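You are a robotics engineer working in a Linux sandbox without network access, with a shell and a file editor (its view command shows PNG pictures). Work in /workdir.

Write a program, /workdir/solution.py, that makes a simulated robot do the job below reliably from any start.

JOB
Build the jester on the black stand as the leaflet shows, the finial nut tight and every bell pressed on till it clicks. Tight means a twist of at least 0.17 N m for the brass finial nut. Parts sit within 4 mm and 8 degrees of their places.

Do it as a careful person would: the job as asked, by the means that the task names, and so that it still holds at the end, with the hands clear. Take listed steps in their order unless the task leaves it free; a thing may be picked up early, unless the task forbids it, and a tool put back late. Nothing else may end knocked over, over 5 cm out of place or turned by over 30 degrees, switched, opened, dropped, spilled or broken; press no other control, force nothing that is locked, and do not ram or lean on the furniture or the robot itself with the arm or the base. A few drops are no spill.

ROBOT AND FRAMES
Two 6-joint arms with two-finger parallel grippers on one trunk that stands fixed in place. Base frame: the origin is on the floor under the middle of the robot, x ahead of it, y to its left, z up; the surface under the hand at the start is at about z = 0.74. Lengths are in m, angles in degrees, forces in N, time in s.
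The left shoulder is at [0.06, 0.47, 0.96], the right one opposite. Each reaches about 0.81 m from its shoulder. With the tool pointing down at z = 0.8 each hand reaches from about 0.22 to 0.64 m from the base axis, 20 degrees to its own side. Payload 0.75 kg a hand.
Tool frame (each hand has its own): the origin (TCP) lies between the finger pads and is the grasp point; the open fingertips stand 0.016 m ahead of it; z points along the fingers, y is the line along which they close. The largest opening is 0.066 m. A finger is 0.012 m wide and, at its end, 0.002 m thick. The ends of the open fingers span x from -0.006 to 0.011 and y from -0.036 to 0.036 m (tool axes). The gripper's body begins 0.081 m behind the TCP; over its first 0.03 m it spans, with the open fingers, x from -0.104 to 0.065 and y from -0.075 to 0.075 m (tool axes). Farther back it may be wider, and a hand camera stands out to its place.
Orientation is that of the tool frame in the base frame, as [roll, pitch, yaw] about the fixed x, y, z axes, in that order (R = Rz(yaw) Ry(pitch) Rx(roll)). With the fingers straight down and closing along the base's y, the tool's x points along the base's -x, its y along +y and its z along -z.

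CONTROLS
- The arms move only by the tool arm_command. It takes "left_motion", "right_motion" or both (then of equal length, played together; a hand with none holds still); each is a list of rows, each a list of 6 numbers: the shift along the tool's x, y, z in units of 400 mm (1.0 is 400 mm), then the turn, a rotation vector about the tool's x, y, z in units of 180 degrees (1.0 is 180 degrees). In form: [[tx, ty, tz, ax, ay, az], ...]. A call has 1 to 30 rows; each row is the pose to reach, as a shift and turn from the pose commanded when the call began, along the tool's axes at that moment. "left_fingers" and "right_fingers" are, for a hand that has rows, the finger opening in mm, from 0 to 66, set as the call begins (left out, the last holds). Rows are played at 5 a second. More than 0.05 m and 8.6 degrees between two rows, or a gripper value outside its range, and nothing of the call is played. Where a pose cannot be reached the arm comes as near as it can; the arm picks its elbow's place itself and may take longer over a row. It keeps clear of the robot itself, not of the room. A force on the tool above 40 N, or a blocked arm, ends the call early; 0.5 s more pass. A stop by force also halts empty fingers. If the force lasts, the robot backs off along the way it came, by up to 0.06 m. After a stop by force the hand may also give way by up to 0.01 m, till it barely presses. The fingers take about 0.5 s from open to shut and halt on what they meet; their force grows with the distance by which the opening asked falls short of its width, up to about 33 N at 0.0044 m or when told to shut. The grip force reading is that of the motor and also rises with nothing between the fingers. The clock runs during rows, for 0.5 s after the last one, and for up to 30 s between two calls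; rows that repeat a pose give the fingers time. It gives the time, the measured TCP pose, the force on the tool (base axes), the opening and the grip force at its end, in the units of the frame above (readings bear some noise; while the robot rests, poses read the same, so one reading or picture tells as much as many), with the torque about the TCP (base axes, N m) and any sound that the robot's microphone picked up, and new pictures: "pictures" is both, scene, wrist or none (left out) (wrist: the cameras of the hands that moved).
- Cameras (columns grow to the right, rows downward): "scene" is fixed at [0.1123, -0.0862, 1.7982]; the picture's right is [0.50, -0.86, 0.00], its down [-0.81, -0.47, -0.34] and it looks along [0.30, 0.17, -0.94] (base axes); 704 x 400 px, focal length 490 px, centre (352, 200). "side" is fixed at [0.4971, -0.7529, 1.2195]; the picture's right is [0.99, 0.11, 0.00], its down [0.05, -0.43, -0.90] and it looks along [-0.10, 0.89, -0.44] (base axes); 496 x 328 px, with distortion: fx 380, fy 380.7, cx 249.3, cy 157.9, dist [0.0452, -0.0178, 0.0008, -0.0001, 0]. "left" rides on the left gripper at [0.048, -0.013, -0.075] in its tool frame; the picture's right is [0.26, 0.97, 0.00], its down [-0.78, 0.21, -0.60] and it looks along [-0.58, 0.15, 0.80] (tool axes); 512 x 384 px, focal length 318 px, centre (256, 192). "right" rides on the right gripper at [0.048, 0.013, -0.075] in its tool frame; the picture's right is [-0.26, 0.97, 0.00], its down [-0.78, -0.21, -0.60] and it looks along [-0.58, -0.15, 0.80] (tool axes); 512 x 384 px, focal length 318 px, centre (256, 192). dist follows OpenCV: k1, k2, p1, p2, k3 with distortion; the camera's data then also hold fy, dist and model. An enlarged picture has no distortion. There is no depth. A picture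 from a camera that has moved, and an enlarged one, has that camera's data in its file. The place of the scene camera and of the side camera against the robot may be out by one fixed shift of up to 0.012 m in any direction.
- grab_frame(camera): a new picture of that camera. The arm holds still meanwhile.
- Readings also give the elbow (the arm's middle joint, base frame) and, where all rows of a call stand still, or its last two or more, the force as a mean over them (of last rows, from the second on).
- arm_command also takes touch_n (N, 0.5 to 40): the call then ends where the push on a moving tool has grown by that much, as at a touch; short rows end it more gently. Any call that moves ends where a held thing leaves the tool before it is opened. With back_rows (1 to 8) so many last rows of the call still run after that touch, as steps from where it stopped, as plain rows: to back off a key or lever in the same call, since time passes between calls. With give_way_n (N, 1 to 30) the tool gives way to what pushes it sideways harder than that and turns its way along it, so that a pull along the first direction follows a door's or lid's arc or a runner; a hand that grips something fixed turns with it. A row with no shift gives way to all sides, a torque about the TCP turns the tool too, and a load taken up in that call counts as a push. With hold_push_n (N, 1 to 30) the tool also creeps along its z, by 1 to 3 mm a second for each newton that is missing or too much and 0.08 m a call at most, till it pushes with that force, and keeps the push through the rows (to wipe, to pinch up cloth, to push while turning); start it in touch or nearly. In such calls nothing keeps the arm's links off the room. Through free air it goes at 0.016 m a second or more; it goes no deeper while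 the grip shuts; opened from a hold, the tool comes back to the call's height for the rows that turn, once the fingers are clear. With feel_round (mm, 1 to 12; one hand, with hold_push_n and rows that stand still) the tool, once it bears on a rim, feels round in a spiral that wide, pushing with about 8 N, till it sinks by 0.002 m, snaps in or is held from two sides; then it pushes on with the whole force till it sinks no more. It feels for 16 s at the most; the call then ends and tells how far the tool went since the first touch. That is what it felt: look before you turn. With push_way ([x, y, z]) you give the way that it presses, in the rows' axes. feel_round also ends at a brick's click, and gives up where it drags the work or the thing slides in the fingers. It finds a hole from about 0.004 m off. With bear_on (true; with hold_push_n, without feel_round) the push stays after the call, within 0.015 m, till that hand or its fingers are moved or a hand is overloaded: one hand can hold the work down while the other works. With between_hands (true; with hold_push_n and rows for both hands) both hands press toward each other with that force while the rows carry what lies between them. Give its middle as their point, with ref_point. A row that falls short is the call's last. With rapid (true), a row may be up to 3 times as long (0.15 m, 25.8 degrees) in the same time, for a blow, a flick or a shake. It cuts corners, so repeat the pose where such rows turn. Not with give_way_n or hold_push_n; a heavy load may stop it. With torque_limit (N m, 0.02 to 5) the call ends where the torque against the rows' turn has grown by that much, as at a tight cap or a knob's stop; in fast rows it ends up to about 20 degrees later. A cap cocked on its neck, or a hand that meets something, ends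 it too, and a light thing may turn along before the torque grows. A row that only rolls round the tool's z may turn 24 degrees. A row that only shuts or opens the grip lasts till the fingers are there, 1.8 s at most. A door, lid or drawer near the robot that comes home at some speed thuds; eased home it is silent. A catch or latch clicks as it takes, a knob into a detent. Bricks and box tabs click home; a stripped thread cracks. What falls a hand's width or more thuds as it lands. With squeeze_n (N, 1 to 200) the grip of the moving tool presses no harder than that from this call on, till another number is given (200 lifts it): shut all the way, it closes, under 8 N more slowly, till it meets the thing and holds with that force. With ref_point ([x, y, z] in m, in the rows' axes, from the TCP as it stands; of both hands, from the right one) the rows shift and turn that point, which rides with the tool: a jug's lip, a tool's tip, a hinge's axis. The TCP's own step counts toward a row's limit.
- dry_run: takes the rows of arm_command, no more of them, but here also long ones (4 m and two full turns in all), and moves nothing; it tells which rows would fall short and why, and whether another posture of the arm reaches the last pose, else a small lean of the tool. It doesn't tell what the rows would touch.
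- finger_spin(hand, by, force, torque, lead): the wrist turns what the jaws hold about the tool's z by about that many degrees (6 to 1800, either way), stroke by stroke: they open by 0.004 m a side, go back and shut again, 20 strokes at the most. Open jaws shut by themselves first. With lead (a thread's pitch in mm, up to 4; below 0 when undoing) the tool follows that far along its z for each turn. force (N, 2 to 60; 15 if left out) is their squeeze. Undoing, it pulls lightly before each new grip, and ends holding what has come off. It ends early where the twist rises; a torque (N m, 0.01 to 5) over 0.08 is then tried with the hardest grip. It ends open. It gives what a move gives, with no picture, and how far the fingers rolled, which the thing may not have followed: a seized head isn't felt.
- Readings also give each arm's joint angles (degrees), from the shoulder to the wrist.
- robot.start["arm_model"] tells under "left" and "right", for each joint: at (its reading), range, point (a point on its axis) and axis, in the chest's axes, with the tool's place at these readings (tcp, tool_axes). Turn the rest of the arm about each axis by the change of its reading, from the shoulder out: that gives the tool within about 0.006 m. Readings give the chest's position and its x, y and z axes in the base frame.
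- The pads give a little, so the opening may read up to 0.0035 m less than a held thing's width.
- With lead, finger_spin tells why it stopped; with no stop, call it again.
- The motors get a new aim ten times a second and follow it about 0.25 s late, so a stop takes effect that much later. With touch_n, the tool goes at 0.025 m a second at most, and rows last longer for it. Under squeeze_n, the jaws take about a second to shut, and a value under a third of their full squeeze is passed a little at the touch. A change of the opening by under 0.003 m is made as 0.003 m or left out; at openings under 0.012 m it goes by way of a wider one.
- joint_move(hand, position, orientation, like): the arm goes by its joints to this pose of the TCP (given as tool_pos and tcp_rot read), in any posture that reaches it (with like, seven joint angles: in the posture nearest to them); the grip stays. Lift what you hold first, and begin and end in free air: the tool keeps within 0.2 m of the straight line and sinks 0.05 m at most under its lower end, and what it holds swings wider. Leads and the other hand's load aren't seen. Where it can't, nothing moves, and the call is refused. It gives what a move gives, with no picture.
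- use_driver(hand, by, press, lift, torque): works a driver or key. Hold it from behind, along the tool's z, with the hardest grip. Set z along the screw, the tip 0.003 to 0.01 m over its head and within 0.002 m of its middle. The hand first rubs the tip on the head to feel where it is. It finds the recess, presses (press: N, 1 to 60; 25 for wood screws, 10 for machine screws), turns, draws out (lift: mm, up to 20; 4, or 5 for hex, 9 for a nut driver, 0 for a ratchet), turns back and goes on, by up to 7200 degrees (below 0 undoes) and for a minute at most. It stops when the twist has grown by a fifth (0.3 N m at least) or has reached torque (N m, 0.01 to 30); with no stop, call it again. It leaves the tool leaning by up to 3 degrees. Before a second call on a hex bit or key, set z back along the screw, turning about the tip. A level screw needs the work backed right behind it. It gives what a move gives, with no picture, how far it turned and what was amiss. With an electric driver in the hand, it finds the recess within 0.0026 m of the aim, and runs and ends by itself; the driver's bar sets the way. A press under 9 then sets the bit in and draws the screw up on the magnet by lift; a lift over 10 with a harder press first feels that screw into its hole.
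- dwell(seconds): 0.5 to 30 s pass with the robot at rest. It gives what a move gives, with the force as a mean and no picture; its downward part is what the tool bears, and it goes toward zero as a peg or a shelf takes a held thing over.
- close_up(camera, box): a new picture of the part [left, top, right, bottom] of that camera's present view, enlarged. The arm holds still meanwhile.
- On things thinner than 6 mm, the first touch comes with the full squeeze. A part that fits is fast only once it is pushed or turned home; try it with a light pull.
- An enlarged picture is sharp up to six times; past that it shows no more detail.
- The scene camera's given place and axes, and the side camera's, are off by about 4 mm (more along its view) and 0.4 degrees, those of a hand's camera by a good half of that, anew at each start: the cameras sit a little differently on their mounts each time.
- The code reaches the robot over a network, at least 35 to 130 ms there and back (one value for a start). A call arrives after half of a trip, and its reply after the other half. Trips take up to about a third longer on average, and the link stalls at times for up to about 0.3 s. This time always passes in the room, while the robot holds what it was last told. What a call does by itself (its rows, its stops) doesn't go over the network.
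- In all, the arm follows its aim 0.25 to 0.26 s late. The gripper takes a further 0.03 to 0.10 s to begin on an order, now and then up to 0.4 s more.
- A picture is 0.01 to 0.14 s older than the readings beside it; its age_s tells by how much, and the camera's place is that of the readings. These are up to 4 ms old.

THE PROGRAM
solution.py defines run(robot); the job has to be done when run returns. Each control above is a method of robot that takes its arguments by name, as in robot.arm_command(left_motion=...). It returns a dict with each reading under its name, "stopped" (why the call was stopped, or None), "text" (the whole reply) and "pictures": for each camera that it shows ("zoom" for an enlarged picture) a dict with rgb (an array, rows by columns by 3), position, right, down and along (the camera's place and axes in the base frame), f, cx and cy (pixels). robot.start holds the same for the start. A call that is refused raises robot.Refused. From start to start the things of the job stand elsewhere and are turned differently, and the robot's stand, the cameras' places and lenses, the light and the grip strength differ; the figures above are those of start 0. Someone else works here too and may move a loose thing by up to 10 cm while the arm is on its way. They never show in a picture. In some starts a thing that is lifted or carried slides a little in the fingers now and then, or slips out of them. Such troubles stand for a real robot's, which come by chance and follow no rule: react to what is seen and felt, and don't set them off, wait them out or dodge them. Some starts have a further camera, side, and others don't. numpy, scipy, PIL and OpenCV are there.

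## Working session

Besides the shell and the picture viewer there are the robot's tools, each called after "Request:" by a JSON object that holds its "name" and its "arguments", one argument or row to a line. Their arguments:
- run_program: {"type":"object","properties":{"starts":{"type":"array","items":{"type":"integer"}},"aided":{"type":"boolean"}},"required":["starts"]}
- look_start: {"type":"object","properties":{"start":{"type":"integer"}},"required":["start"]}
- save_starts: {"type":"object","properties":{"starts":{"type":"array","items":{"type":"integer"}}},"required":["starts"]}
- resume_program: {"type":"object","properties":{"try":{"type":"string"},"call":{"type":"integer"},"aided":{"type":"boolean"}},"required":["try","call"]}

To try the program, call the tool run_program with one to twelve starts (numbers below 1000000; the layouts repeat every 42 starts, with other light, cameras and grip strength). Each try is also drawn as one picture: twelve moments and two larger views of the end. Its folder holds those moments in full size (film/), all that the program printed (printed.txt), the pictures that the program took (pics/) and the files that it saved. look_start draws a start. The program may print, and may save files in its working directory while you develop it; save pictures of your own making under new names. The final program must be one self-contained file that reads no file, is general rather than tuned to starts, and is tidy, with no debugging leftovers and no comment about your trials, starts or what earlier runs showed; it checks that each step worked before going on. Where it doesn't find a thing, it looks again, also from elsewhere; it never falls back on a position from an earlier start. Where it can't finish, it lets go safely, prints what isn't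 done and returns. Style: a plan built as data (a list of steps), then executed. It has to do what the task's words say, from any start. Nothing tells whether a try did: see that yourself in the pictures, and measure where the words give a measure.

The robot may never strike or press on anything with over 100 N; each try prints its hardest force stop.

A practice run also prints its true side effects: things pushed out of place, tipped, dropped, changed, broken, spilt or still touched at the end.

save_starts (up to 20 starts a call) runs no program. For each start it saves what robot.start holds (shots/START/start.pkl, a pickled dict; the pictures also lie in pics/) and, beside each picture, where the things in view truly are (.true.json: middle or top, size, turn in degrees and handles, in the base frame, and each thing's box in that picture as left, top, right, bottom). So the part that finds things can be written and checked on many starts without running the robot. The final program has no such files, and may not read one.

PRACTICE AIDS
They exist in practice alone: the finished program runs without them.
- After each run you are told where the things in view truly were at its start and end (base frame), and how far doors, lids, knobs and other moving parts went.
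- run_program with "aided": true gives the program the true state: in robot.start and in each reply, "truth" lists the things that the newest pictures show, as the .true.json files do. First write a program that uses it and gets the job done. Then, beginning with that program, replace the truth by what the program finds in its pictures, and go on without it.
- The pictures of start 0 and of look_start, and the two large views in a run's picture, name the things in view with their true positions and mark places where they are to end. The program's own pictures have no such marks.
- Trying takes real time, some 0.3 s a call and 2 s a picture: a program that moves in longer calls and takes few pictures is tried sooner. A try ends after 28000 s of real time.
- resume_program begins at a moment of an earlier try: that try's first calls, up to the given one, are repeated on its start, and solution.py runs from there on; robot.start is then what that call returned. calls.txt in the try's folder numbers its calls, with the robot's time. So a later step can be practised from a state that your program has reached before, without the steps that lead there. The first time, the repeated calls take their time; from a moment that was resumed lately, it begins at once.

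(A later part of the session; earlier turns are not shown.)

View /workdir/v/a.png

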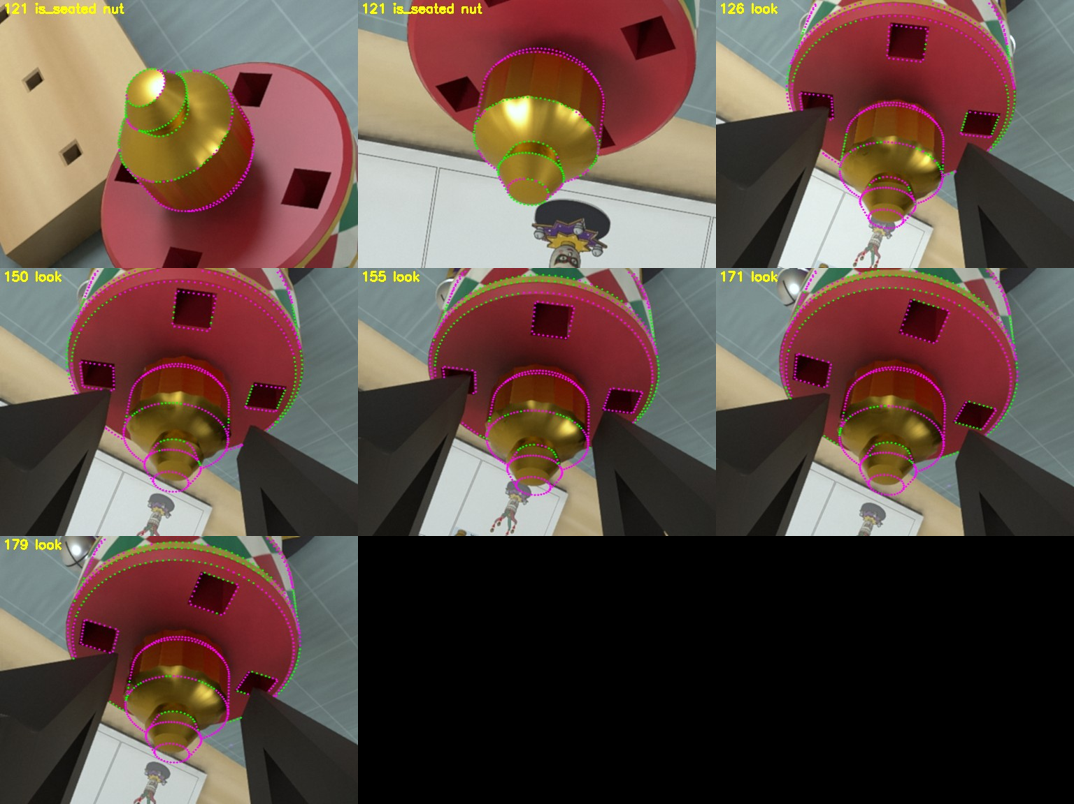

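```bash
cd /workdir && wc -l src/* && cat src/f_arm.py
```

```text
   124 src/a_geometry.py
   313 src/b_shapes.py
   118 src/c_chain.py
   196 src/d_picture.py
   156 src/e_fit.py
   174 src/f_arm.py
   238 src/g_bench.py
   172 src/h_search.py
   159 src/i_handling.py
   102 src/j_survey.py
   207 src/k_hands.py
   348 src/l_fitting.py
   122 src/m_nut.py
   174 src/n_plan.py
  2603 total


# ---------------------------------------------------------------- driving an arm

STIFFNESS = np.array([160, 250, 230, 75, 75, 10])
LEARNING = np.array([0.45, 0.6, 0.6, 0.4, 0.4, 0.3])
LARGEST_BIAS = np.array([0.2, 1.2, 1, 0.45, 0.45, 0.45]) * DEG


class Arm:
    """Moves one arm along joint paths, making up for the friction in its joints."""

    def __init__(self, robot, side):
        self.robot, self.side = robot, side
        start = robot.start
        mount = inverse(self.read_pose(start)) @ stated_pose(start['pictures'][side])
        self.chain = Chain(start['arm_model'][side], np.round(start['chest position'], 3), mount)
        self.held = self.grip = None
        self.heard = ''
        self.note(start)
        self.aim = self.q
        self.lag = np.zeros(6)
        self.bias = np.zeros((2, 6))
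        self.forward = np.ones(6, int)
        self.gain = np.ones(3)
        self.sightings = []

    def read_pose(self, reply):
        angles = Rotation.from_euler('xyz', reply[self.side + '_tcp_rot'], degrees=True)
        return frame(angles.as_rotvec(), reply[self.side + '_tool_pos'])

    def note(self, reply):
        self.reply = reply
        self.q = self.chain.read_joints(self.read_pose(reply))
        self.width = reply[self.side + '_gripper_width']
        self.force = np.array(reply.get(self.side + '_mean force', reply[self.side + '_force']))
        self.wrench = np.r_[self.force, reply[self.side + '_torque']]
        self.heard += str(reply.get('heard', ''))
        if self.held:
            self.held.pose = self.pose @ self.grip

    @property
    def pose(self):
        return self.chain.tool(self.q)

    @property
    def clicked(self):
        return 'snap' in self.heard or 'click' in self.heard

    def take_aim(self):
        """Commands the aim outright: rows only add to the commanded pose, which a row that falls short changes."""
        pose = self.chain.tool(self.aim, true=False)
        with contextlib.suppress(self.robot.Refused):
            self.note(self.robot.joint_move(
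                hand=self.side, position=origin(pose).tolist(), like=self.reply[self.side + '_joint angles'],
                orientation=Rotation.from_matrix(pose[:3, :3]).as_euler('xyz', degrees=True).tolist()))

    def play(self, aims, opening=None, **options):
        """Sends joint aims as rows."""
        aims = self.paced([self.aim] + list(aims), 0.045, 8 * DEG)
        if opening is not None:
            options[self.side + '_fingers'] = float(np.clip(opening / MM, 0, 66))
        for first in range(0, len(aims), 30):
            batch = aims[first:first + 30]
            moves = inverse(self.chain.tool(self.aim, true=False)) @ self.chain.tool(batch, true=False)
            options[self.side + '_motion'] = np.hstack([origin(moves) / 0.4, rotvec_of(moves) / np.pi]).tolist()
            self.note(self.robot.arm_command(**options))
            self.aim = batch[-1]
            if self.reply['stopped']:
                self.aim, self.lag = self.q, np.zeros(6)
                raise Setback('the %s arm was stopped: %s' % (self.side, self.reply['stopped']))

    def paced(self, path, length, angle):
        """The path after its first point, in steps no longer than given."""
        steps = []
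        for a, b in zip(path, path[1:]):
            poses = self.chain.tool(np.linspace(a, b, 9))
            pieces = 8 * gap(poses[:-1], poses[1:])
            count = max(norm(pieces[:, :3], axis=1).max() / length, norm(pieces[:, 3:], axis=1).max() / angle,
                        abs(b - a).max() / angle)
            steps.extend(np.linspace(a, b, int(count) + 2)[1:])
        return np.array(steps)

    def dead_band(self, q):
        """How far the aim leads each joint when it turns backward, and when it turns forward."""
        frames = self.chain.frames(q)
        load = norm(((origin(frames[3]) + origin(frames[6])) / 2 - self.chain.shoulder)[:2])
        return np.array([[-0.16, -0.9 - 3.1 * load, -0.75, -0.2, -0.18, -0.2],
                         [0.16, -0.17, -0.05, 0.2, 0.18, 0.2]]) * DEG + self.bias

    @property
    def goal(self):
        """The joint angles last asked for."""
        return self.aim - self.lag

    def load(self, point, forces):
        """How far the aim has to lead the joints for a point of the tool to exert these forces."""
        return forces @ self.chain.jacobian(self.q, point)[:3] / STIFFNESS

    def led(self, path, load=0.):
        """Aims that make the joints follow the path in spite of their friction, and not creep where they rest."""
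        aims, last, rested = [], self.goal, 0
        for q in path:
            rested, band = np.where(abs(q - last) > 1e-5, 0, rested + 1), self.dead_band(q) + load
            self.forward = np.where(rested, self.forward, q > last)
            self.lag = np.select([rested == 0, rested > 3], [band[self.forward, range(6)], band.mean(0)], self.lag)
            aims.append(q + self.lag)
            last = q
        return aims

    def follow(self, path, pace=0.04, **options):
        """Goes through the joint angles of the path, slowing down at each."""
        steps, last = [], self.goal
        for q in path:
            leg = np.r_[[last], self.paced([last, q], pace, 7 * DEG)]
            steps += list(leg[1:-1]) + [q + share * (leg[-2] - q) for share in (0.4, 0.1, 0)]
            last = q
        return self.play(self.led(steps + [last] * 2), **options)

    def line(self, end, count=4):
        """Joint angles along the straight way from the pose last asked for, as far as the joints allow."""
        start = self.chain.tool(self.goal)
        path = self.chain.joints(nudged(start, np.linspace(0, 1, count + 1)[1:, None] * gap(start, end)))
        return np.clip(path, JOINT_LIMITS[0] - 4 * DEG, JOINT_LIMITS[1] + 4 * DEG)

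    def glide(self, end, pace=0.005, **options):
        path = self.line(end, int(norm(origin(end - self.chain.tool(self.goal))) / pace) + 2)
        easing = [path[-1] + share * (path[-2] - path[-1]) for share in (0.4, 0.1, 0)]
        return self.play(self.led(list(path[:-1]) + easing), **options)

    def slide(self, by, pace=0.005, **options):
        return self.glide(shift(by) @ self.chain.tool(self.goal), pace, **options)

    def fingers(self, opening, rows=4, **options):
        """Stays where it is, pushing on nothing, and sets the fingers."""
        self.lag = self.dead_band(self.q).mean(0)
        self.play([self.q + self.lag] * rows, opening, **options)

    def ease(self):
        self.fingers(None, 2)

    def exert(self, q, point, forces):
        """Aims so far beyond a posture that a point of the tool, if held there, exerts these forces in turn."""
        lags = self.dead_band(q)[self.forward, range(6)] + self.load(point, forces)
        self.lag = lags[-1]
        self.play(q + lags)

    def learn(self, q):
        """Corrects the dead band by how far the free arm has stopped from a posture."""
        self.bias[self.forward, range(6)] += np.clip(LEARNING * (q - self.q), -0.3 * DEG, 0.3 * DEG)
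        self.bias = np.clip(self.bias, -LARGEST_BIAS, LARGEST_BIAS)

    def settle(self, pose, way, point=FINGERTIP, within=0.4 * MM, tries=5):
        """Closes in on a pose, each joint turning as it will further along the way, till a point is in line."""
        q, onward = self.chain.joints(shift([0 * way, 8 * MM * way]) @ pose)
        if leeway(q) < -4 * DEG:
            raise Setback('the %s arm does not reach there' % self.side)
        least = np.array([0.3, 0.3, 0.4, 0.7, 0.7, 0.8]) * DEG
        run_up = np.where(onward < q - 1e-6, -1, 1) * np.maximum(abs(onward - q), least)
        for _ in range(tries):
            start = list(self.paced([self.goal, q - 1.3 * run_up], 0.008, 4 * DEG))
            self.play(self.led(start + [q - run_up * share for share in (1.3, 1, 0.6, 0.3, 0.12, 0.03, 0, 0)]))
            self.learn(q)
            miss = carry(self.pose, point) - carry(pose, point)
            if norm(np.cross(miss, way)) < within and abs(miss @ way) < 3 * within:
                break
        return miss

    def bodies(self, q=None, width=None):
        """The shapes of the fingers, the palm and the forearm, each with its pose."""
        frames = self.chain.frames(self.q if q is None else q)
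        half = (self.width if width is None else width) / 2
        return ([(FINGERS[side], frames[6] @ shift(side * half * Y)) for side in FINGERS]
                + [(PALM, frames[6]), (FOREARM, frames[3] @ shift(-self.chain.fore * X))])
```

```bash
cd /workdir && cat src/l_fitting.py
```

```text
# ---------------------------------------------------------------- measuring what is built

def follow_host(bench, host, pictures):
    """Notes where whole pictures show a built thing; tells whether they do."""
    tilt = 0 if host.kind is STAND else 2
    freedom = free([2.5 * MM, 2.5 * MM, tilt * MM], [tilt, tilt, 2 * tilt], about=host.middle - origin(host.pose))
    seen = bench.refit(host, freedom, pictures)
    if seen.share > 0.45 * host.kind.clarity:
        bench.follow(host, seen.pose)
    return seen.share > 0.45 * host.kind.clarity


def likeliest_pose(search, stand, built):
    """The pose of the stand, near the supposed one, at which the paints of what is built get most votes."""
    points, paints = [], []
    for thing in built:
        shape = thing.kind.shape
        shown = (shape.paints == thing.kind.paint) & (shape.normals[:, 2] > -0.3)
        points.extend(carry(inverse(stand.pose) @ thing.pose, thinned(shape.skin[shown[shape.skin_faces]], 9 * MM)))
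        paints += [thing.kind.paint] * (len(points) - len(paints))
    weights = np.where(np.equal(paints, DARK), 0.3, 1)

    def best_of(poses):
        marks = sum(np.maximum(votes, 0) @ weights for _, votes in search.poll(paints, carry(poses, points)))
        return -marks.max(), poses[marks.argmax()]

    pose = stand.pose
    for steps in (np.arange(-130, 131, 10) * MM, np.arange(-14, 15, 2) * MM):
        poses = shift(lattice(steps, steps, [0])) @ pose
        pose = cheapest(best_of(poses @ spin) for spin in turn(Z, np.arange(-45, 45, 5) * DEG))[1]
    return pose


def find_stand(bench, arm):
    """Looks from afar for the stand with all that is on it."""
    stand = bench.those(STAND)[0]
    before, built = stand.pose, [thing for thing in bench.things if thing.host or thing is stand]
    base = next((thing for thing in built if thing.kind is RUFF), stand)
    pictures = bench.views(arm, base, 30, radius=0.22)[0]
    search = Search(bench, pictures, [thing for thing in bench.things if thing not in built])
    bench.move(stand, likeliest_pose(search, stand, built))
    for _ in range(2):
        seen = bench.refit(base, free([3 * MM, 3 * MM, 0], [0, 0, 4 * (base is not stand)]), pictures)
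        bench.move(stand, seen.pose @ inverse(base.pose) @ stand.pose)
    if seen.share < 0.5 * base.kind.clarity:
        bench.move(stand, before)
    follow_face(bench, arm)


def follow_face(bench, arm):
    """Settles by the head's white half, if that is on, which of its four ways the stand is turned."""
    for head in [head for head in bench.those(HEAD) if head.host]:
        lights, whites = [], []
        for picture in bench.views(arm, head, 45, radius=0.07)[0]:
            uv = picture.pixels(4)
            faces = np.array([nearest_faces(picture, [(HEAD.shape, pose)], uv) for pose in head.pose @ spins(4)])
            seen = faces[0, 0] < nearest_faces(picture, bench.bodies(head) + picture.hands, uv)[0]
            lights.extend(sample(picture.rgb, uv).min(1)[seen])
            whites.extend(faces[:, 1, seen].T == WHITE)
        bench.move(head.host, head.host.pose @ spins(4)[np.argmax((lights - np.mean(lights)) @ whites)])


def sight_host(bench, arm, host, mouth):
    """Measures where a built thing is, above all round its point that is to take the next one."""
    kind = host.kind
    for _ in range(2):
        point = carry(host.pose, mouth)
        whole, close = bench.views(arm, host, 42, point, 0.03 if kind is STAND else 0.022)
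        if not follow_host(bench, host, whole):
            find_stand(bench, arm)
        if norm(carry(host.pose, mouth) - point) < 8 * MM:
            break
    seen = bench.refit(host, free([1.2 * MM, 1.2 * MM, 0.7 * MM], [0, 0, 2]), close)
    if kind in (STAND, CROWN):
        starts = host.pose @ turn(Z, np.arange(-40, 41, 10) * DEG)
        seen = seen.or_else(bench.refit(host, free([1.5 * MM, 1.5 * MM, 0.7 * MM], [0, 0, 5]), close, starts), 1.05)
    if seen.share < 0.4 * kind.clarity:
        raise Setback('the %s is not where it was' % kind.name)
    bench.follow(host, seen.pose)


def is_seated(bench, arm, thing, host, seat):
    """Looks whether a thing is on its seat; notes its pose if it is near."""
    thing.pose = host.pose @ seat
    whole, close = bench.views(arm, thing, 45)
    follow_host(bench, host, whole)
    thing.pose = seat = host.pose @ seat
    seen = bench.refit(thing, free([1.5 * MM, 1.5 * MM, 3 * MM], 3, about=thing.middle - origin(seat)), close)
    off = gap(seat, seen.pose) * np.r_[[1] * 5, thing.kind.symmetry != ROUND]
    thing.pose = seen.pose
    return seen.share > 0.45 * thing.kind.clarity and norm(off[:3]) < 3.5 * MM and norm(off[3:]) < 10 * DEG


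# ---------------------------------------------------------------- fitting things on

HOVER = 0.012
WRIGGLES = np.array([4 * Z, -4 * Z, 3 * X, 3 * Y, -3 * X, -3 * Y, 8 * Z, -8 * Z]) * DEG


def align(bench, picture, thing, least):
    """Shifts a picture's camera so that it shows a thing where that is known to be; tells whether it shows it."""
    picture.slack, picture.doubt = EXACT, 3 * MM
    seen = bench.refit(thing, free([2 * MM, 2 * MM, 0], 0, picture.pose), [picture], shape=SLIT_BELLS.get(thing.kind))
    picture.pose = shift(origin(thing.pose - seen.pose)) @ picture.pose
    return seen.share > least * thing.kind.clarity and seen.length > 0.015


class Guide:
    """Moves a held thing along the vertical through its seat; heights count from there."""

    def __init__(self, bench, arm, place, host):
        self.bench, self.arm, self.thing, self.place, self.host = bench, arm, arm.held, place, host
        self.offset, self.twist = np.zeros(3), np.zeros(3)
        self.turn, self.first_grip, self.vantages = None, None, []
        arm.heard = ''

    @property
    def seat(self):
        return self.host.pose @ self.turn

    @property
    def point(self):
        return carry(self.arm.grip, self.place.tip)

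    @property
    def miss(self):
        return carry(self.arm.pose, self.point) - carry(self.seat, self.place.tip)

    @property
    def height(self):
        return self.miss[2]

    @property
    def is_astray(self):
        """Whether the thing has slid off beside a small seat."""
        return self.host.kind is not STAND and norm(self.miss[:2]) > 10 * MM

    @property
    def is_deep(self):
        """Whether the thing is so far on that it may be let go."""
        return self.arm.clicked or self.height < min(self.place.entry - 8 * MM, 0.03) and not self.is_astray

    @property
    def slip(self):
        """How far the thing has tipped in the fingers since it was lined up."""
        return norm(self.arm.grip[:3, 2] - self.first_grip[:3, 2])

    @property
    def creep(self):
        """How far the thing has slid in the fingers since then."""
        return carry(self.arm.grip - self.first_grip, self.thing.kind.shape.middle)

    def tool(self, height):
        tip = nudged(self.seat @ shift(self.place.tip), np.r_[self.offset + height * Z, self.twist])
        spin = rotvec_of(inverse(self.arm.grip) @ self.first_grip)[2] * (self.thing.kind.symmetry == ROUND)
        return tip @ shift(-self.place.tip) @ inverse(self.arm.grip @ turn(Z, spin))

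    def line_up(self):
        """Brings the thing over its seat, and for a small seat the other hand's camera beside it."""
        bench, arm, place, host = self.bench, self.arm, self.place, self.host
        cost, seat = Holds(bench, arm, self.thing, present_grasp(arm), host.pose @ place.turns, place.rise).best(0)
        if cost == np.inf or self.thing.kind in BELLS and arm.grip[2, 2] > -0.5:
            raise Setback('the %s cannot be seated as it is held' % self.thing.kind.name)
        self.turn, self.first_grip = inverse(host.pose) @ seat, arm.grip
        bench.make_way_for(arm)
        bench.travel(arm, arm.chain.joints(self.tool(place.rise)))
        arm.settle(self.tool(place.entry + HOVER), -Z, self.point, 0.8 * MM)
        self.choose_vantages()
        self.take_bearings()

    def choose_vantages(self):
        """Finds postures from which the other hand's camera sees a small seat from new sides."""
        other, mouth = self.bench.other(self.arm), carry(self.host.pose, self.place.mouth)
        self.vantages, camera = [], self.arm.pose @ self.arm.chain.lens
        with contextlib.suppress(Setback):
            for aside in (90, 65)[:(self.host.kind is not STAND) + (self.thing.kind in HORNS)]:
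                ways = swing(tool_axes(azimuth(mouth - origin(camera)) + np.array([-aside, aside]) * DEG, 59 * DEG), Z)
                self.vantages.append(self.bench.vantage(other, [self.host, self.thing], ways, mouth + 8 * MM * Z, 0.018))
                camera = other.chain.predict(self.vantages[-1])[0]

    def side_views(self):
        """The other hand's pictures of the seat that show the thing too."""
        other, pictures = self.bench.other(self.arm), []
        for posture in sorted(self.vantages, key=lambda q: norm(q - other.goal)):
            with contextlib.suppress(NoWay):
                if norm(posture - other.goal) > DEG:
                    self.bench.view(other, posture)
                pictures.append(self.bench.shoot(other, carry(self.host.pose, self.place.mouth) + HOVER * Z, 0.03))
        return [picture for picture in pictures if align(self.bench, picture, self.thing, 0.3)]

    def take_bearings(self):
        """Sees how the thing sits in the fingers, and just where its seat is from there."""
        bench, arm, host = self.bench, self.arm, self.host
        mouth, held = carry(host.pose, self.place.mouth), check_grip(bench, arm)
        pictures = [bench.shoot(arm) if host.kind is STAND else bench.shoot(arm, mouth, 0.022)]
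        pictures[0].slack = EXACT
        sides = self.side_views()
        if sides:
            for side in sides:
                side.slack = MM
            fit_grip(bench, arm, [held] + sides)
            pictures += [side for side in sides if align(bench, side, self.thing, 0.4)]
        seen = bench.refit(host, free([1.2 * MM, 1.2 * MM, 0.9 * MM], [0, 0, 1]), pictures)
        if self.thing.kind in BELLS:
            starts = shift([-8 * MM * Z, -4 * MM * Z, 0 * Z, 4 * MM * Z, self.miss]) @ host.pose
            freedom = free([MM, MM, 2 * MM], 2, about=mouth - origin(host.pose))
            seen = seen.or_else(bench.refit(host, freedom, pictures, starts), 1.5)
        if host.kind is CROWN:
            starts = host.pose @ turn(Z, np.arange(-16, 17, 8) * DEG)
            seen = seen.or_else(bench.refit(host, free([3 * MM, 3 * MM, MM], [0, 0, 4]), pictures, starts), 1.1)
        if seen.share > 0.5 * host.kind.clarity and host.kind is not STAND:
            bench.follow(host, seen.pose)
        elif seen.share < 0.25 * host.kind.clarity and seen.length > 0.05 * seen.share:
            raise Setback('the %s has moved' % host.kind.name)

    def press(self, force):
        self.arm.exert(self.arm.q, self.point, np.outer([-force] * 3, Z))

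    def wriggle(self):
        """Turns the caught thing this way and that under a push; stays at a turn that lets it sink, if one does."""
        arm, height, twist = self.arm, self.height, self.twist
        self.offset = self.miss * [1, 1, 0]
        for self.twist in np.r_[twist + WRIGGLES, [twist]]:
            arm.play(arm.led(arm.line(self.tool(height)), arm.load(self.point, -8 * Z)))
            if self.height < height - 2 * MM:
                return True
        return False

    def urge(self, goal, forces):
        for force in forces:
            self.press(force)
            if self.height < goal + 1.4 * MM or self.arm.clicked or self.is_astray:
                return True
        return False

    def sink(self, height, stride):
        """Goes down stride by stride, pressing and wriggling where the thing hangs back; False if it is held up."""
        goal = self.height
        while goal > height and not self.is_astray:
            goal = max(height, min(goal, self.height) - stride)
            self.arm.glide(self.tool(goal), max(2 * MM, stride / 5))
            if self.height > goal + 2.5 * MM and not self.urge(goal, (5, 8) if self.thing.kind in HORNS else (6, 11)):
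                caught = self.height < self.place.entry - 4 * MM
                if caught and self.wriggle():
                    goal = self.height
                elif not (self.is_deep and self.urge(goal, (18, 25))):
                    return False
        return not self.is_astray

    def lift(self):
        self.arm.ease()
        self.arm.slide((self.place.entry + HOVER - self.height) * Z, 3 * MM)
        self.arm.take_aim()
        self.twist = np.zeros(3)
        self.take_bearings()
        if self.slip > 8 * DEG:
            self.line_up()

    def enter(self):
        """Gets the thing started: where it lands on the rim, it is lifted and tried at the next likeliest place."""
        entry, places = self.place.entry, lattice(*[np.arange(-4, 4.1, 0.25) * MM] * 2, [0])
        belief = np.exp(-dot(places, places) / (2 * (1.3 * MM) ** 2))
        for _ in range(9):
            self.offset = places[belief.argmax()]
            self.arm.settle(self.tool(entry + 4 * MM), -Z, self.point)
            if self.sink(max(0, entry - 22 * MM), 10 * MM if entry < 8 * MM else 7 * MM) or self.is_deep:
                return
            for tried in (self.offset, self.miss):
                belief *= 1 - 0.65 * np.exp(-(norm((places - tried)[:, :2], axis=1) / (1.1 * MM)) ** 4)
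            self.lift()
        raise Setback('the %s does not go on' % self.thing.kind.name)


def slide_home(guide):
    guide.enter()
    if not guide.sink(0, 15 * MM) and not guide.is_deep:
        raise Setback('the %s jams' % guide.thing.kind.name)
    for force in (6, 12):
        guide.press(force)


def press_bell(guide, hardest):
    """Presses ever harder, toward the host's own seat and tipping along with it, till the bell clicks or slips."""
    arm, start = guide.arm, guide.arm.pose
    pinch = carry(start, PINCH)
    lever = pinch - origin(guide.host.pose)
    inward = -unit(lever * [1, 1, 0])
    for force, rocking in [(force, 0) for force in range(7, hardest + 1, 3)] + [(hardest - 2, 4)]:
        moved = carry(arm.pose, PINCH) - pinch
        way = 0.5 * unit(lever)[2] * ramp(moved @ inward, 3 * MM, 0.5 * MM) * inward - Z
        tool = frame(np.cross(lever, moved) / dot(lever, lever), pinch + moved * Z) @ shift(-pinch) @ start
        sideways = np.r_[ring_of(rocking, 8 if rocking else 1), np.zeros((2, 2))] @ [X, Y]
        arm.exert(arm.chain.joints(tool), PINCH, force * way + sideways)
        if not arm.clicked and force > 7:
            check_grip(guide.bench, arm)
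        if arm.clicked or guide.slip > 16 * DEG or abs(guide.creep[0]) > 2.3 * MM:
            return


def regrip(guide):
    """Gets the fingers back round the middle of a bell that rests on its pin."""
    arm = guide.arm
    arm.held, arm.grip = None, guide.first_grip
    arm.fingers(arm.width + 7 * MM)
    arm.glide(guide.tool(MM), 2 * MM)
    arm.fingers(0, 7)
    arm.held = guide.thing


def is_fast(guide):
    """Tries by a light pull whether a bell is home although no click was heard."""
    rest = guide.host.pose
    guide.arm.glide(guide.tool(8 * MM), 2 * MM)
    guide.take_bearings()
    if guide.height > 2.5 * MM or norm(guide.miss[:2]) > 2.5 * MM:
        return False
    guide.bench.follow(guide.host, rest)
    guide.arm.glide(guide.tool(0), 2 * MM)
    guide.press(7)
    return True


def press_home(guide, attempt):
    """Presses a bell up to three times, as long as the cameras show it square on its pin; tells whether it is on."""
    for hardest in (19, 22, 25):
        guide.take_bearings()
        centred = norm(guide.miss[:2]) < (1.3 + 0.4 * attempt) * MM and guide.slip < 10 * DEG
        if not centred or guide.height > guide.place.entry + (1 + attempt) * MM:
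            break
        caught = guide.height < 3 * MM
        if caught and norm(guide.creep) > 2 * MM:
            regrip(guide)
        press_bell(guide, hardest)
        if guide.arm.clicked or not caught or guide.slip > 10 * DEG:
            break
        guide.arm.glide(guide.tool(MM), 2 * MM)
    return guide.arm.clicked or is_fast(guide)


def click_on(guide):
    for attempt in range(5):
        guide.enter()
        if guide.arm.clicked or press_home(guide, attempt):
            return
        guide.lift()
    raise Setback('the %s does not click' % guide.thing.kind.name)
```

```bash
cd /workdir && cat src/n_plan.py src/m_nut.py
```

```text
# ---------------------------------------------------------------- the plan

@dataclass
class Place:
    """A seat for a kind of thing in its host's frame; entry: the height over it at which the two first meet."""
    kind: Kind
    host: Kind
    seat: np.ndarray
    entry: float
    fasten: object = slide_home

    @property
    def tip(self):
        """The point of the thing that meets its host first."""
        return -TENON * MM * Z * (self.kind in HORNS)

    @property
    def mouth(self):
        """The point of the host that the tip meets."""
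        return carry(self.seat, self.tip + self.entry * Z)

    @property
    def rise(self):
        return self.entry + 0.018

    @property
    def turns(self):
        return self.seat @ spins(max(self.kind.symmetry, STAND.symmetry * (self.host is STAND)))


@dataclass
class Step:
    words: str
    action: object
    places: list


def on_post(kind, height):
    return [Place(kind, STAND, shift(height * MM * Z), (POST_TOP - height) * MM)]


def loose(bench, kind, place):
    """A loose thing of a kind: the one that is at the place already, or else the handiest."""
    if bench.misses(kind):
        look_for(bench, kind)
    return min((thing for thing in bench.those(kind) if not thing.host), key=lambda thing: (
        norm(origin(thing.pose) - place) > 0.015,
        thing.tries + norm(thing.middle - bench.nearest_arm(thing.middle).chain.shoulder)))


def measure_stand(bench):
    """Finds out how the square post is turned."""
    stand = loose(bench, STAND, origin(bench.mat))
    try:
        sight_host(bench, bench.nearest_arm(stand.middle), stand, 0.14 * Z)
    except Setback:
        bench.forget(stand)
        raise


def clear_space(bench, place, stand):
    """Moves aside the small things that the ruff would cover, unless that proves too hard."""
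    def is_covered(thing):
        skin = carry(inverse(stand.pose) @ thing.pose, thing.kind.shape.skin)
        return thing.kind.lean > 90 and norm(skin[:, :2], axis=1).min() < place.kind.shape.radius + 8 * MM

    for thing in list(filter(is_covered, bench.things)) * (bench.setbacks < 4):
        inspect(bench, thing)
        if is_covered(thing):
            relay(bench, thing)


def fell_into_place(bench, place, host):
    """Looks whether a thing that was lost over its place is there; tells whether that leaves nothing to do."""
    seat = origin(host.pose @ place.seat)
    lost = [thing for thing in bench.phantoms if thing.kind is place.kind and norm((origin(thing.pose) - seat)[:2]) < 0.04]
    if lost and bench.misses(place.kind) and is_seated(bench, bench.nearest_arm(seat), lost[-1], host, place.seat):
        bench.phantoms.remove(lost[-1])
        bench.things.append(Thing(place.kind, lost[-1].pose, None if place.fasten is click_on else host))
        return place.fasten is not click_on
    return False


def fit_one(bench, place, host):
    """Fetches one thing, fastens it in its place and makes sure that it is there."""
    if fell_into_place(bench, place, host):
        return
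    thing = loose(bench, place.kind, origin(host.pose @ place.seat))
    thing.tries += 1
    arm = fetch(bench, thing, host.pose @ place.turns, place.rise, lambda arm: sight_host(bench, arm, host, place.mouth))
    guide = Guide(bench, arm, place, host)
    guide.line_up()
    place.fasten(guide)
    arm.ease()
    let_go(arm)
    if thing.kind is HEAD:
        host.pose = guide.seat @ inverse(place.seat)
    thing.pose = host.pose @ place.seat
    if place.fasten is not click_on and not is_seated(bench, arm, thing, host, place.seat):
        raise Setback('the %s is not in its place' % thing.kind.name)
    thing.host = host


PLAN = [
    Step('clear the space round the stand', clear_space, on_post(RUFF, 38)),
    Step('put the ruff on the post', fit_one, on_post(RUFF, 38)),
    Step('press the silver bells on the ruff', fit_one,
         [Place(SILVER_BELL, RUFF, shift(at * MM), PIN_LENGTH * MM, click_on) for at in RUFF_PINS]),
    Step('put the frill on the post', fit_one, on_post(FRILL, 54)),
    Step('put the head on the post', fit_one, on_post(HEAD, 67)),
    Step('put the crown on the post', fit_one, on_post(CROWN, 123)),
    Step('set the nut on the thread', fit_one, [Place(NUT, CROWN, shift(28 * MM * Z), 5 * MM)]),
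    Step('screw the nut tight', screw_tight, [Place(NUT, CROWN, shift(22 * MM * Z), 6 * MM)]),
    Step('stand the horns in the crown', fit_one,
         [Place(kind, CROWN, spin @ shift(CROWN_HOLE * MM), TENON * MM) for kind, spin in zip(HORNS * 2, spins(4))]),
    Step('press the gold bells on the horns', fit_one,
         [Place(GOLD_BELL, horn, shift(HORN_PIN * MM), PIN_LENGTH * MM, click_on) for horn in HORNS]),
]


def free_hands(bench):
    """After a setback: backs off, and sets down what is still held."""
    for arm in sorted(bench.arms, key=lambda arm: bool(arm.held)):
        arm.fingers(0 if arm.held else None)
        if arm.held and arm.width < 3 * MM:
            bench.forget(arm.held)
            arm.held = None
        if arm.held:
            lift_off(bench, arm)
            with contextlib.suppress(Setback):
                check_grip(bench, arm)
            set_down(bench, arm)
        elif Room(bench, arm).clearance(arm.q, arm.width) < 0.012:
            let_go(arm)
        arm.take_aim()


def stand_back(bench):
    free_hands(bench)
    for arm in bench.arms:
        bench.park(arm)


def persist(bench, action, *arguments, tries=12):
    """Does something, starting afresh with free hands after each setback; tells whether it got done."""
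    for bench.setbacks in range(tries):
        try:
            if bench.setbacks:
                free_hands(bench)
            action(bench, *arguments)
            return True
        except (Setback, bench.robot.Refused) as setback:
            print('Setback:', setback)
    return False


def carry_out(bench, step):
    """Fills a step's places, the farthest first, as the nearer things would be in the way."""
    shoulder = bench.nearest_arm(bench.those(STAND)[0].middle).chain.shoulder
    jobs = [(place, host) for place in step.places for host in bench.those(place.host)]
    jobs.sort(key=lambda job: -norm(origin(job[1].pose @ job[0].seat) - shoulder))
    return all(persist(bench, step.action, *job) for job in jobs)


def run(robot):
    bench, to_do = Bench(robot), list(PLAN)
    if persist(bench, survey, tries=2) and persist(bench, measure_stand):
        while to_do and carry_out(bench, to_do[0]):
            print('Done:', to_do.pop(0).words)
    persist(bench, stand_back, tries=3)
    for step in to_do:
        print('Not done:', step.words)


# ---------------------------------------------------------------- the nut

LEAD = 1 * MM / (2 * np.pi)
TIGHT, AMPLY_TIGHT = 0.18, 0.25
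TURNING_GRASPS = round_grasps(25, 9.5, 4.5, [0])[0]


class Turner:
    """Turns the nut about the post's axis in strokes, the hand leaning if it cannot stand upright there."""

    def __init__(self, bench, arm):
        self.bench, self.arm = bench, arm
        (self.stand,), (self.crown,), (self.nut,) = map(bench.those, (STAND, CROWN, NUT))
        room, angles, options = Room(bench, arm, bench.bodies(self.nut)), np.arange(0, -720, -7.5) * DEG, []
        for grasp in TURNING_GRASPS:
            lean = abs(grasp.frame[0, 2])
            self.grasp = shift(-grasp.frame[0, 3] * (lean < 0.01) * X) @ grasp.frame
            q = self.joints(angles)
            costs = np.where((leeway(q) > 4 * DEG) & (room.clearance(q, grasp.opening) > MM), strain(q), np.inf)
            for count in (25, 19, 14, 10, 7):
                means = np.lib.stride_tricks.sliding_window_view(costs, count).mean(1)
                options.append((0.5 * means.min() + 4 * lean + 30 / count, self.grasp, angles[means.argmin():][:count]))
        self.cost, self.grasp, self.angles = cheapest(options)
        self.home = origin(self.stand.pose)

    def tools(self, angles, shifts=0.):
        return shift(origin(self.nut.pose) + shifts) @ turn(Z, angles) @ self.grasp

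    def joints(self, angles, shifts=0.):
        return self.arm.chain.joints(self.tools(angles, shifts), rounds=5)

    def look(self):
        """Sees where the crown is now; returns the nut's height over it, and how far the crown has turned."""
        bench, crown, nut = self.bench, self.crown, self.nut
        pictures = [bench.shoot(self.arm, origin(nut.pose), 0.036)]
        seen = max((fit(CROWN.shape, pose, free([1.2 * MM, 1.2 * MM, 0], [0, 0, 3]), pictures, bench.bodies(crown))
                    for pose in crown.pose @ turn(Z, np.arange(10, -50, -5) * DEG)), key=lambda f: f.share)
        if seen.share < 0.45 * CROWN.clarity:
            raise Setback('the crown is not where it was')
        turned = -gap(crown.pose, seen.pose)[5]
        bench.move(self.stand, seen.pose @ inverse(crown.pose) @ self.stand.pose)
        nut.pose = shift(np.r_[crown.pose[:2, 3], nut.pose[2, 3]])
        nut.pose = bench.refit(nut, free([0, 0, 0.6 * MM], 0), pictures).pose
        return nut.pose[2, 3] - crown.pose[2, 3] - CROWN_HOLE[2] * MM, turned

    def grip(self):
        self.arm.settle(self.tools(self.angles[0]), -Z, within=0.6 * MM)
        self.arm.fingers(0, 5)
        if self.arm.width < 18 * MM:
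            raise Setback('the fingers missed the nut')

    def turn(self, angles, push):
        """Turns on, bearing down and drawing a creeping stand back; returns the motors' twist, friction included."""
        arm, angles, back = self.arm, np.atleast_1d(angles), (self.home - origin(self.stand.pose)) * [1, 1, 0]
        turned, pull = self.angles[0] - angles, unit(back) * 3 * MM * ramp(norm(back), 0.01, 0.02)
        shifts = np.outer(turned, -LEAD * Z) + np.outer(ramp(turned, 0, 45 * DEG), pull)
        arm.play(arm.led(self.joints(angles, shifts), arm.load(PINCH, -push * Z)))
        return -arm.wrench @ gap(*arm.chain.tool(self.joints(angles[-1] - np.array([0, DEG])), true=False)) / DEG

    def release(self):
        self.arm.ease()
        self.arm.fingers(TURNING_GRASPS.opening[0], 2)

    def turn_back(self, angle):
        self.arm.play(self.arm.led(self.joints(np.r_[angle, self.angles[self.angles >= angle][::-1]], MM * Z)))
        self.arm.take_aim()

    def run_down(self):
        """Turns in long strokes till the nut is nearly down; returns how far it still has to go."""
        to_go = np.inf
        while True:
            height, turned = self.look()
            to_go = min(to_go, height)
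            angles = self.angles[LEAD * (self.angles[0] - self.angles) < to_go - 0.5 * MM]
            if len(angles) < 7 or turned > 15 * DEG:
                break
            self.grip()
            self.turn(angles, 4)
            self.release()
            self.turn_back(angles[-1])
            to_go -= 0.6 * LEAD * np.ptp(angles)
        if height > 2 * MM:
            raise Setback('the nut does not go down')
        return height

    def feel(self, push, enough):
        """Makes a short stroke step by step, till the twist is enough; returns the twists."""
        twists = []
        for angle in np.linspace(*self.angles[[0, 6]], 16)[1:]:
            twists.append(self.turn(angle, push))
            if len(twists) > 5 and np.median(twists[-3:]) > enough:
                break
        self.release()
        self.turn_back(angle)
        return twists

    def tighten(self, height):
        """Turns with the hardest grip till the twist is ample, or the fingers have slipped twice on the tight nut."""
        idle, twists = np.median(self.feel(0, np.inf)), [0]
        for _ in range(int((height + MM) / LEAD / np.ptp(self.angles[:7]))):
            self.grip()
            twists.append(median_filter(self.feel(7, idle + AMPLY_TIGHT), 3, mode='constant').max() - idle)
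            self.look()
            if twists[-1] > AMPLY_TIGHT or min(twists[-2:]) > TIGHT:
                return print('The nut is tight with %.2f N m' % max(twists))
        raise Setback('the nut does not get tight')


def screw_tight(bench, place, crown):
    turner = min((Turner(bench, arm) for arm in bench.arms), key=lambda turner: turner.cost)
    if turner.cost == np.inf:
        raise Setback('neither hand has room to turn the nut')
    arm = turner.arm
    sight_host(bench, arm, crown, origin(place.seat))
    tool = turner.tools(turner.angles[0])
    bench.travel(arm, arm.chain.joints(backed(tool, STAND_OFF)), TURNING_GRASPS.opening[0])
    arm.glide(backed(tool, 3 * MM))
    turner.tighten(turner.run_down())
    let_go(arm)
    follow_face(bench, arm)
```

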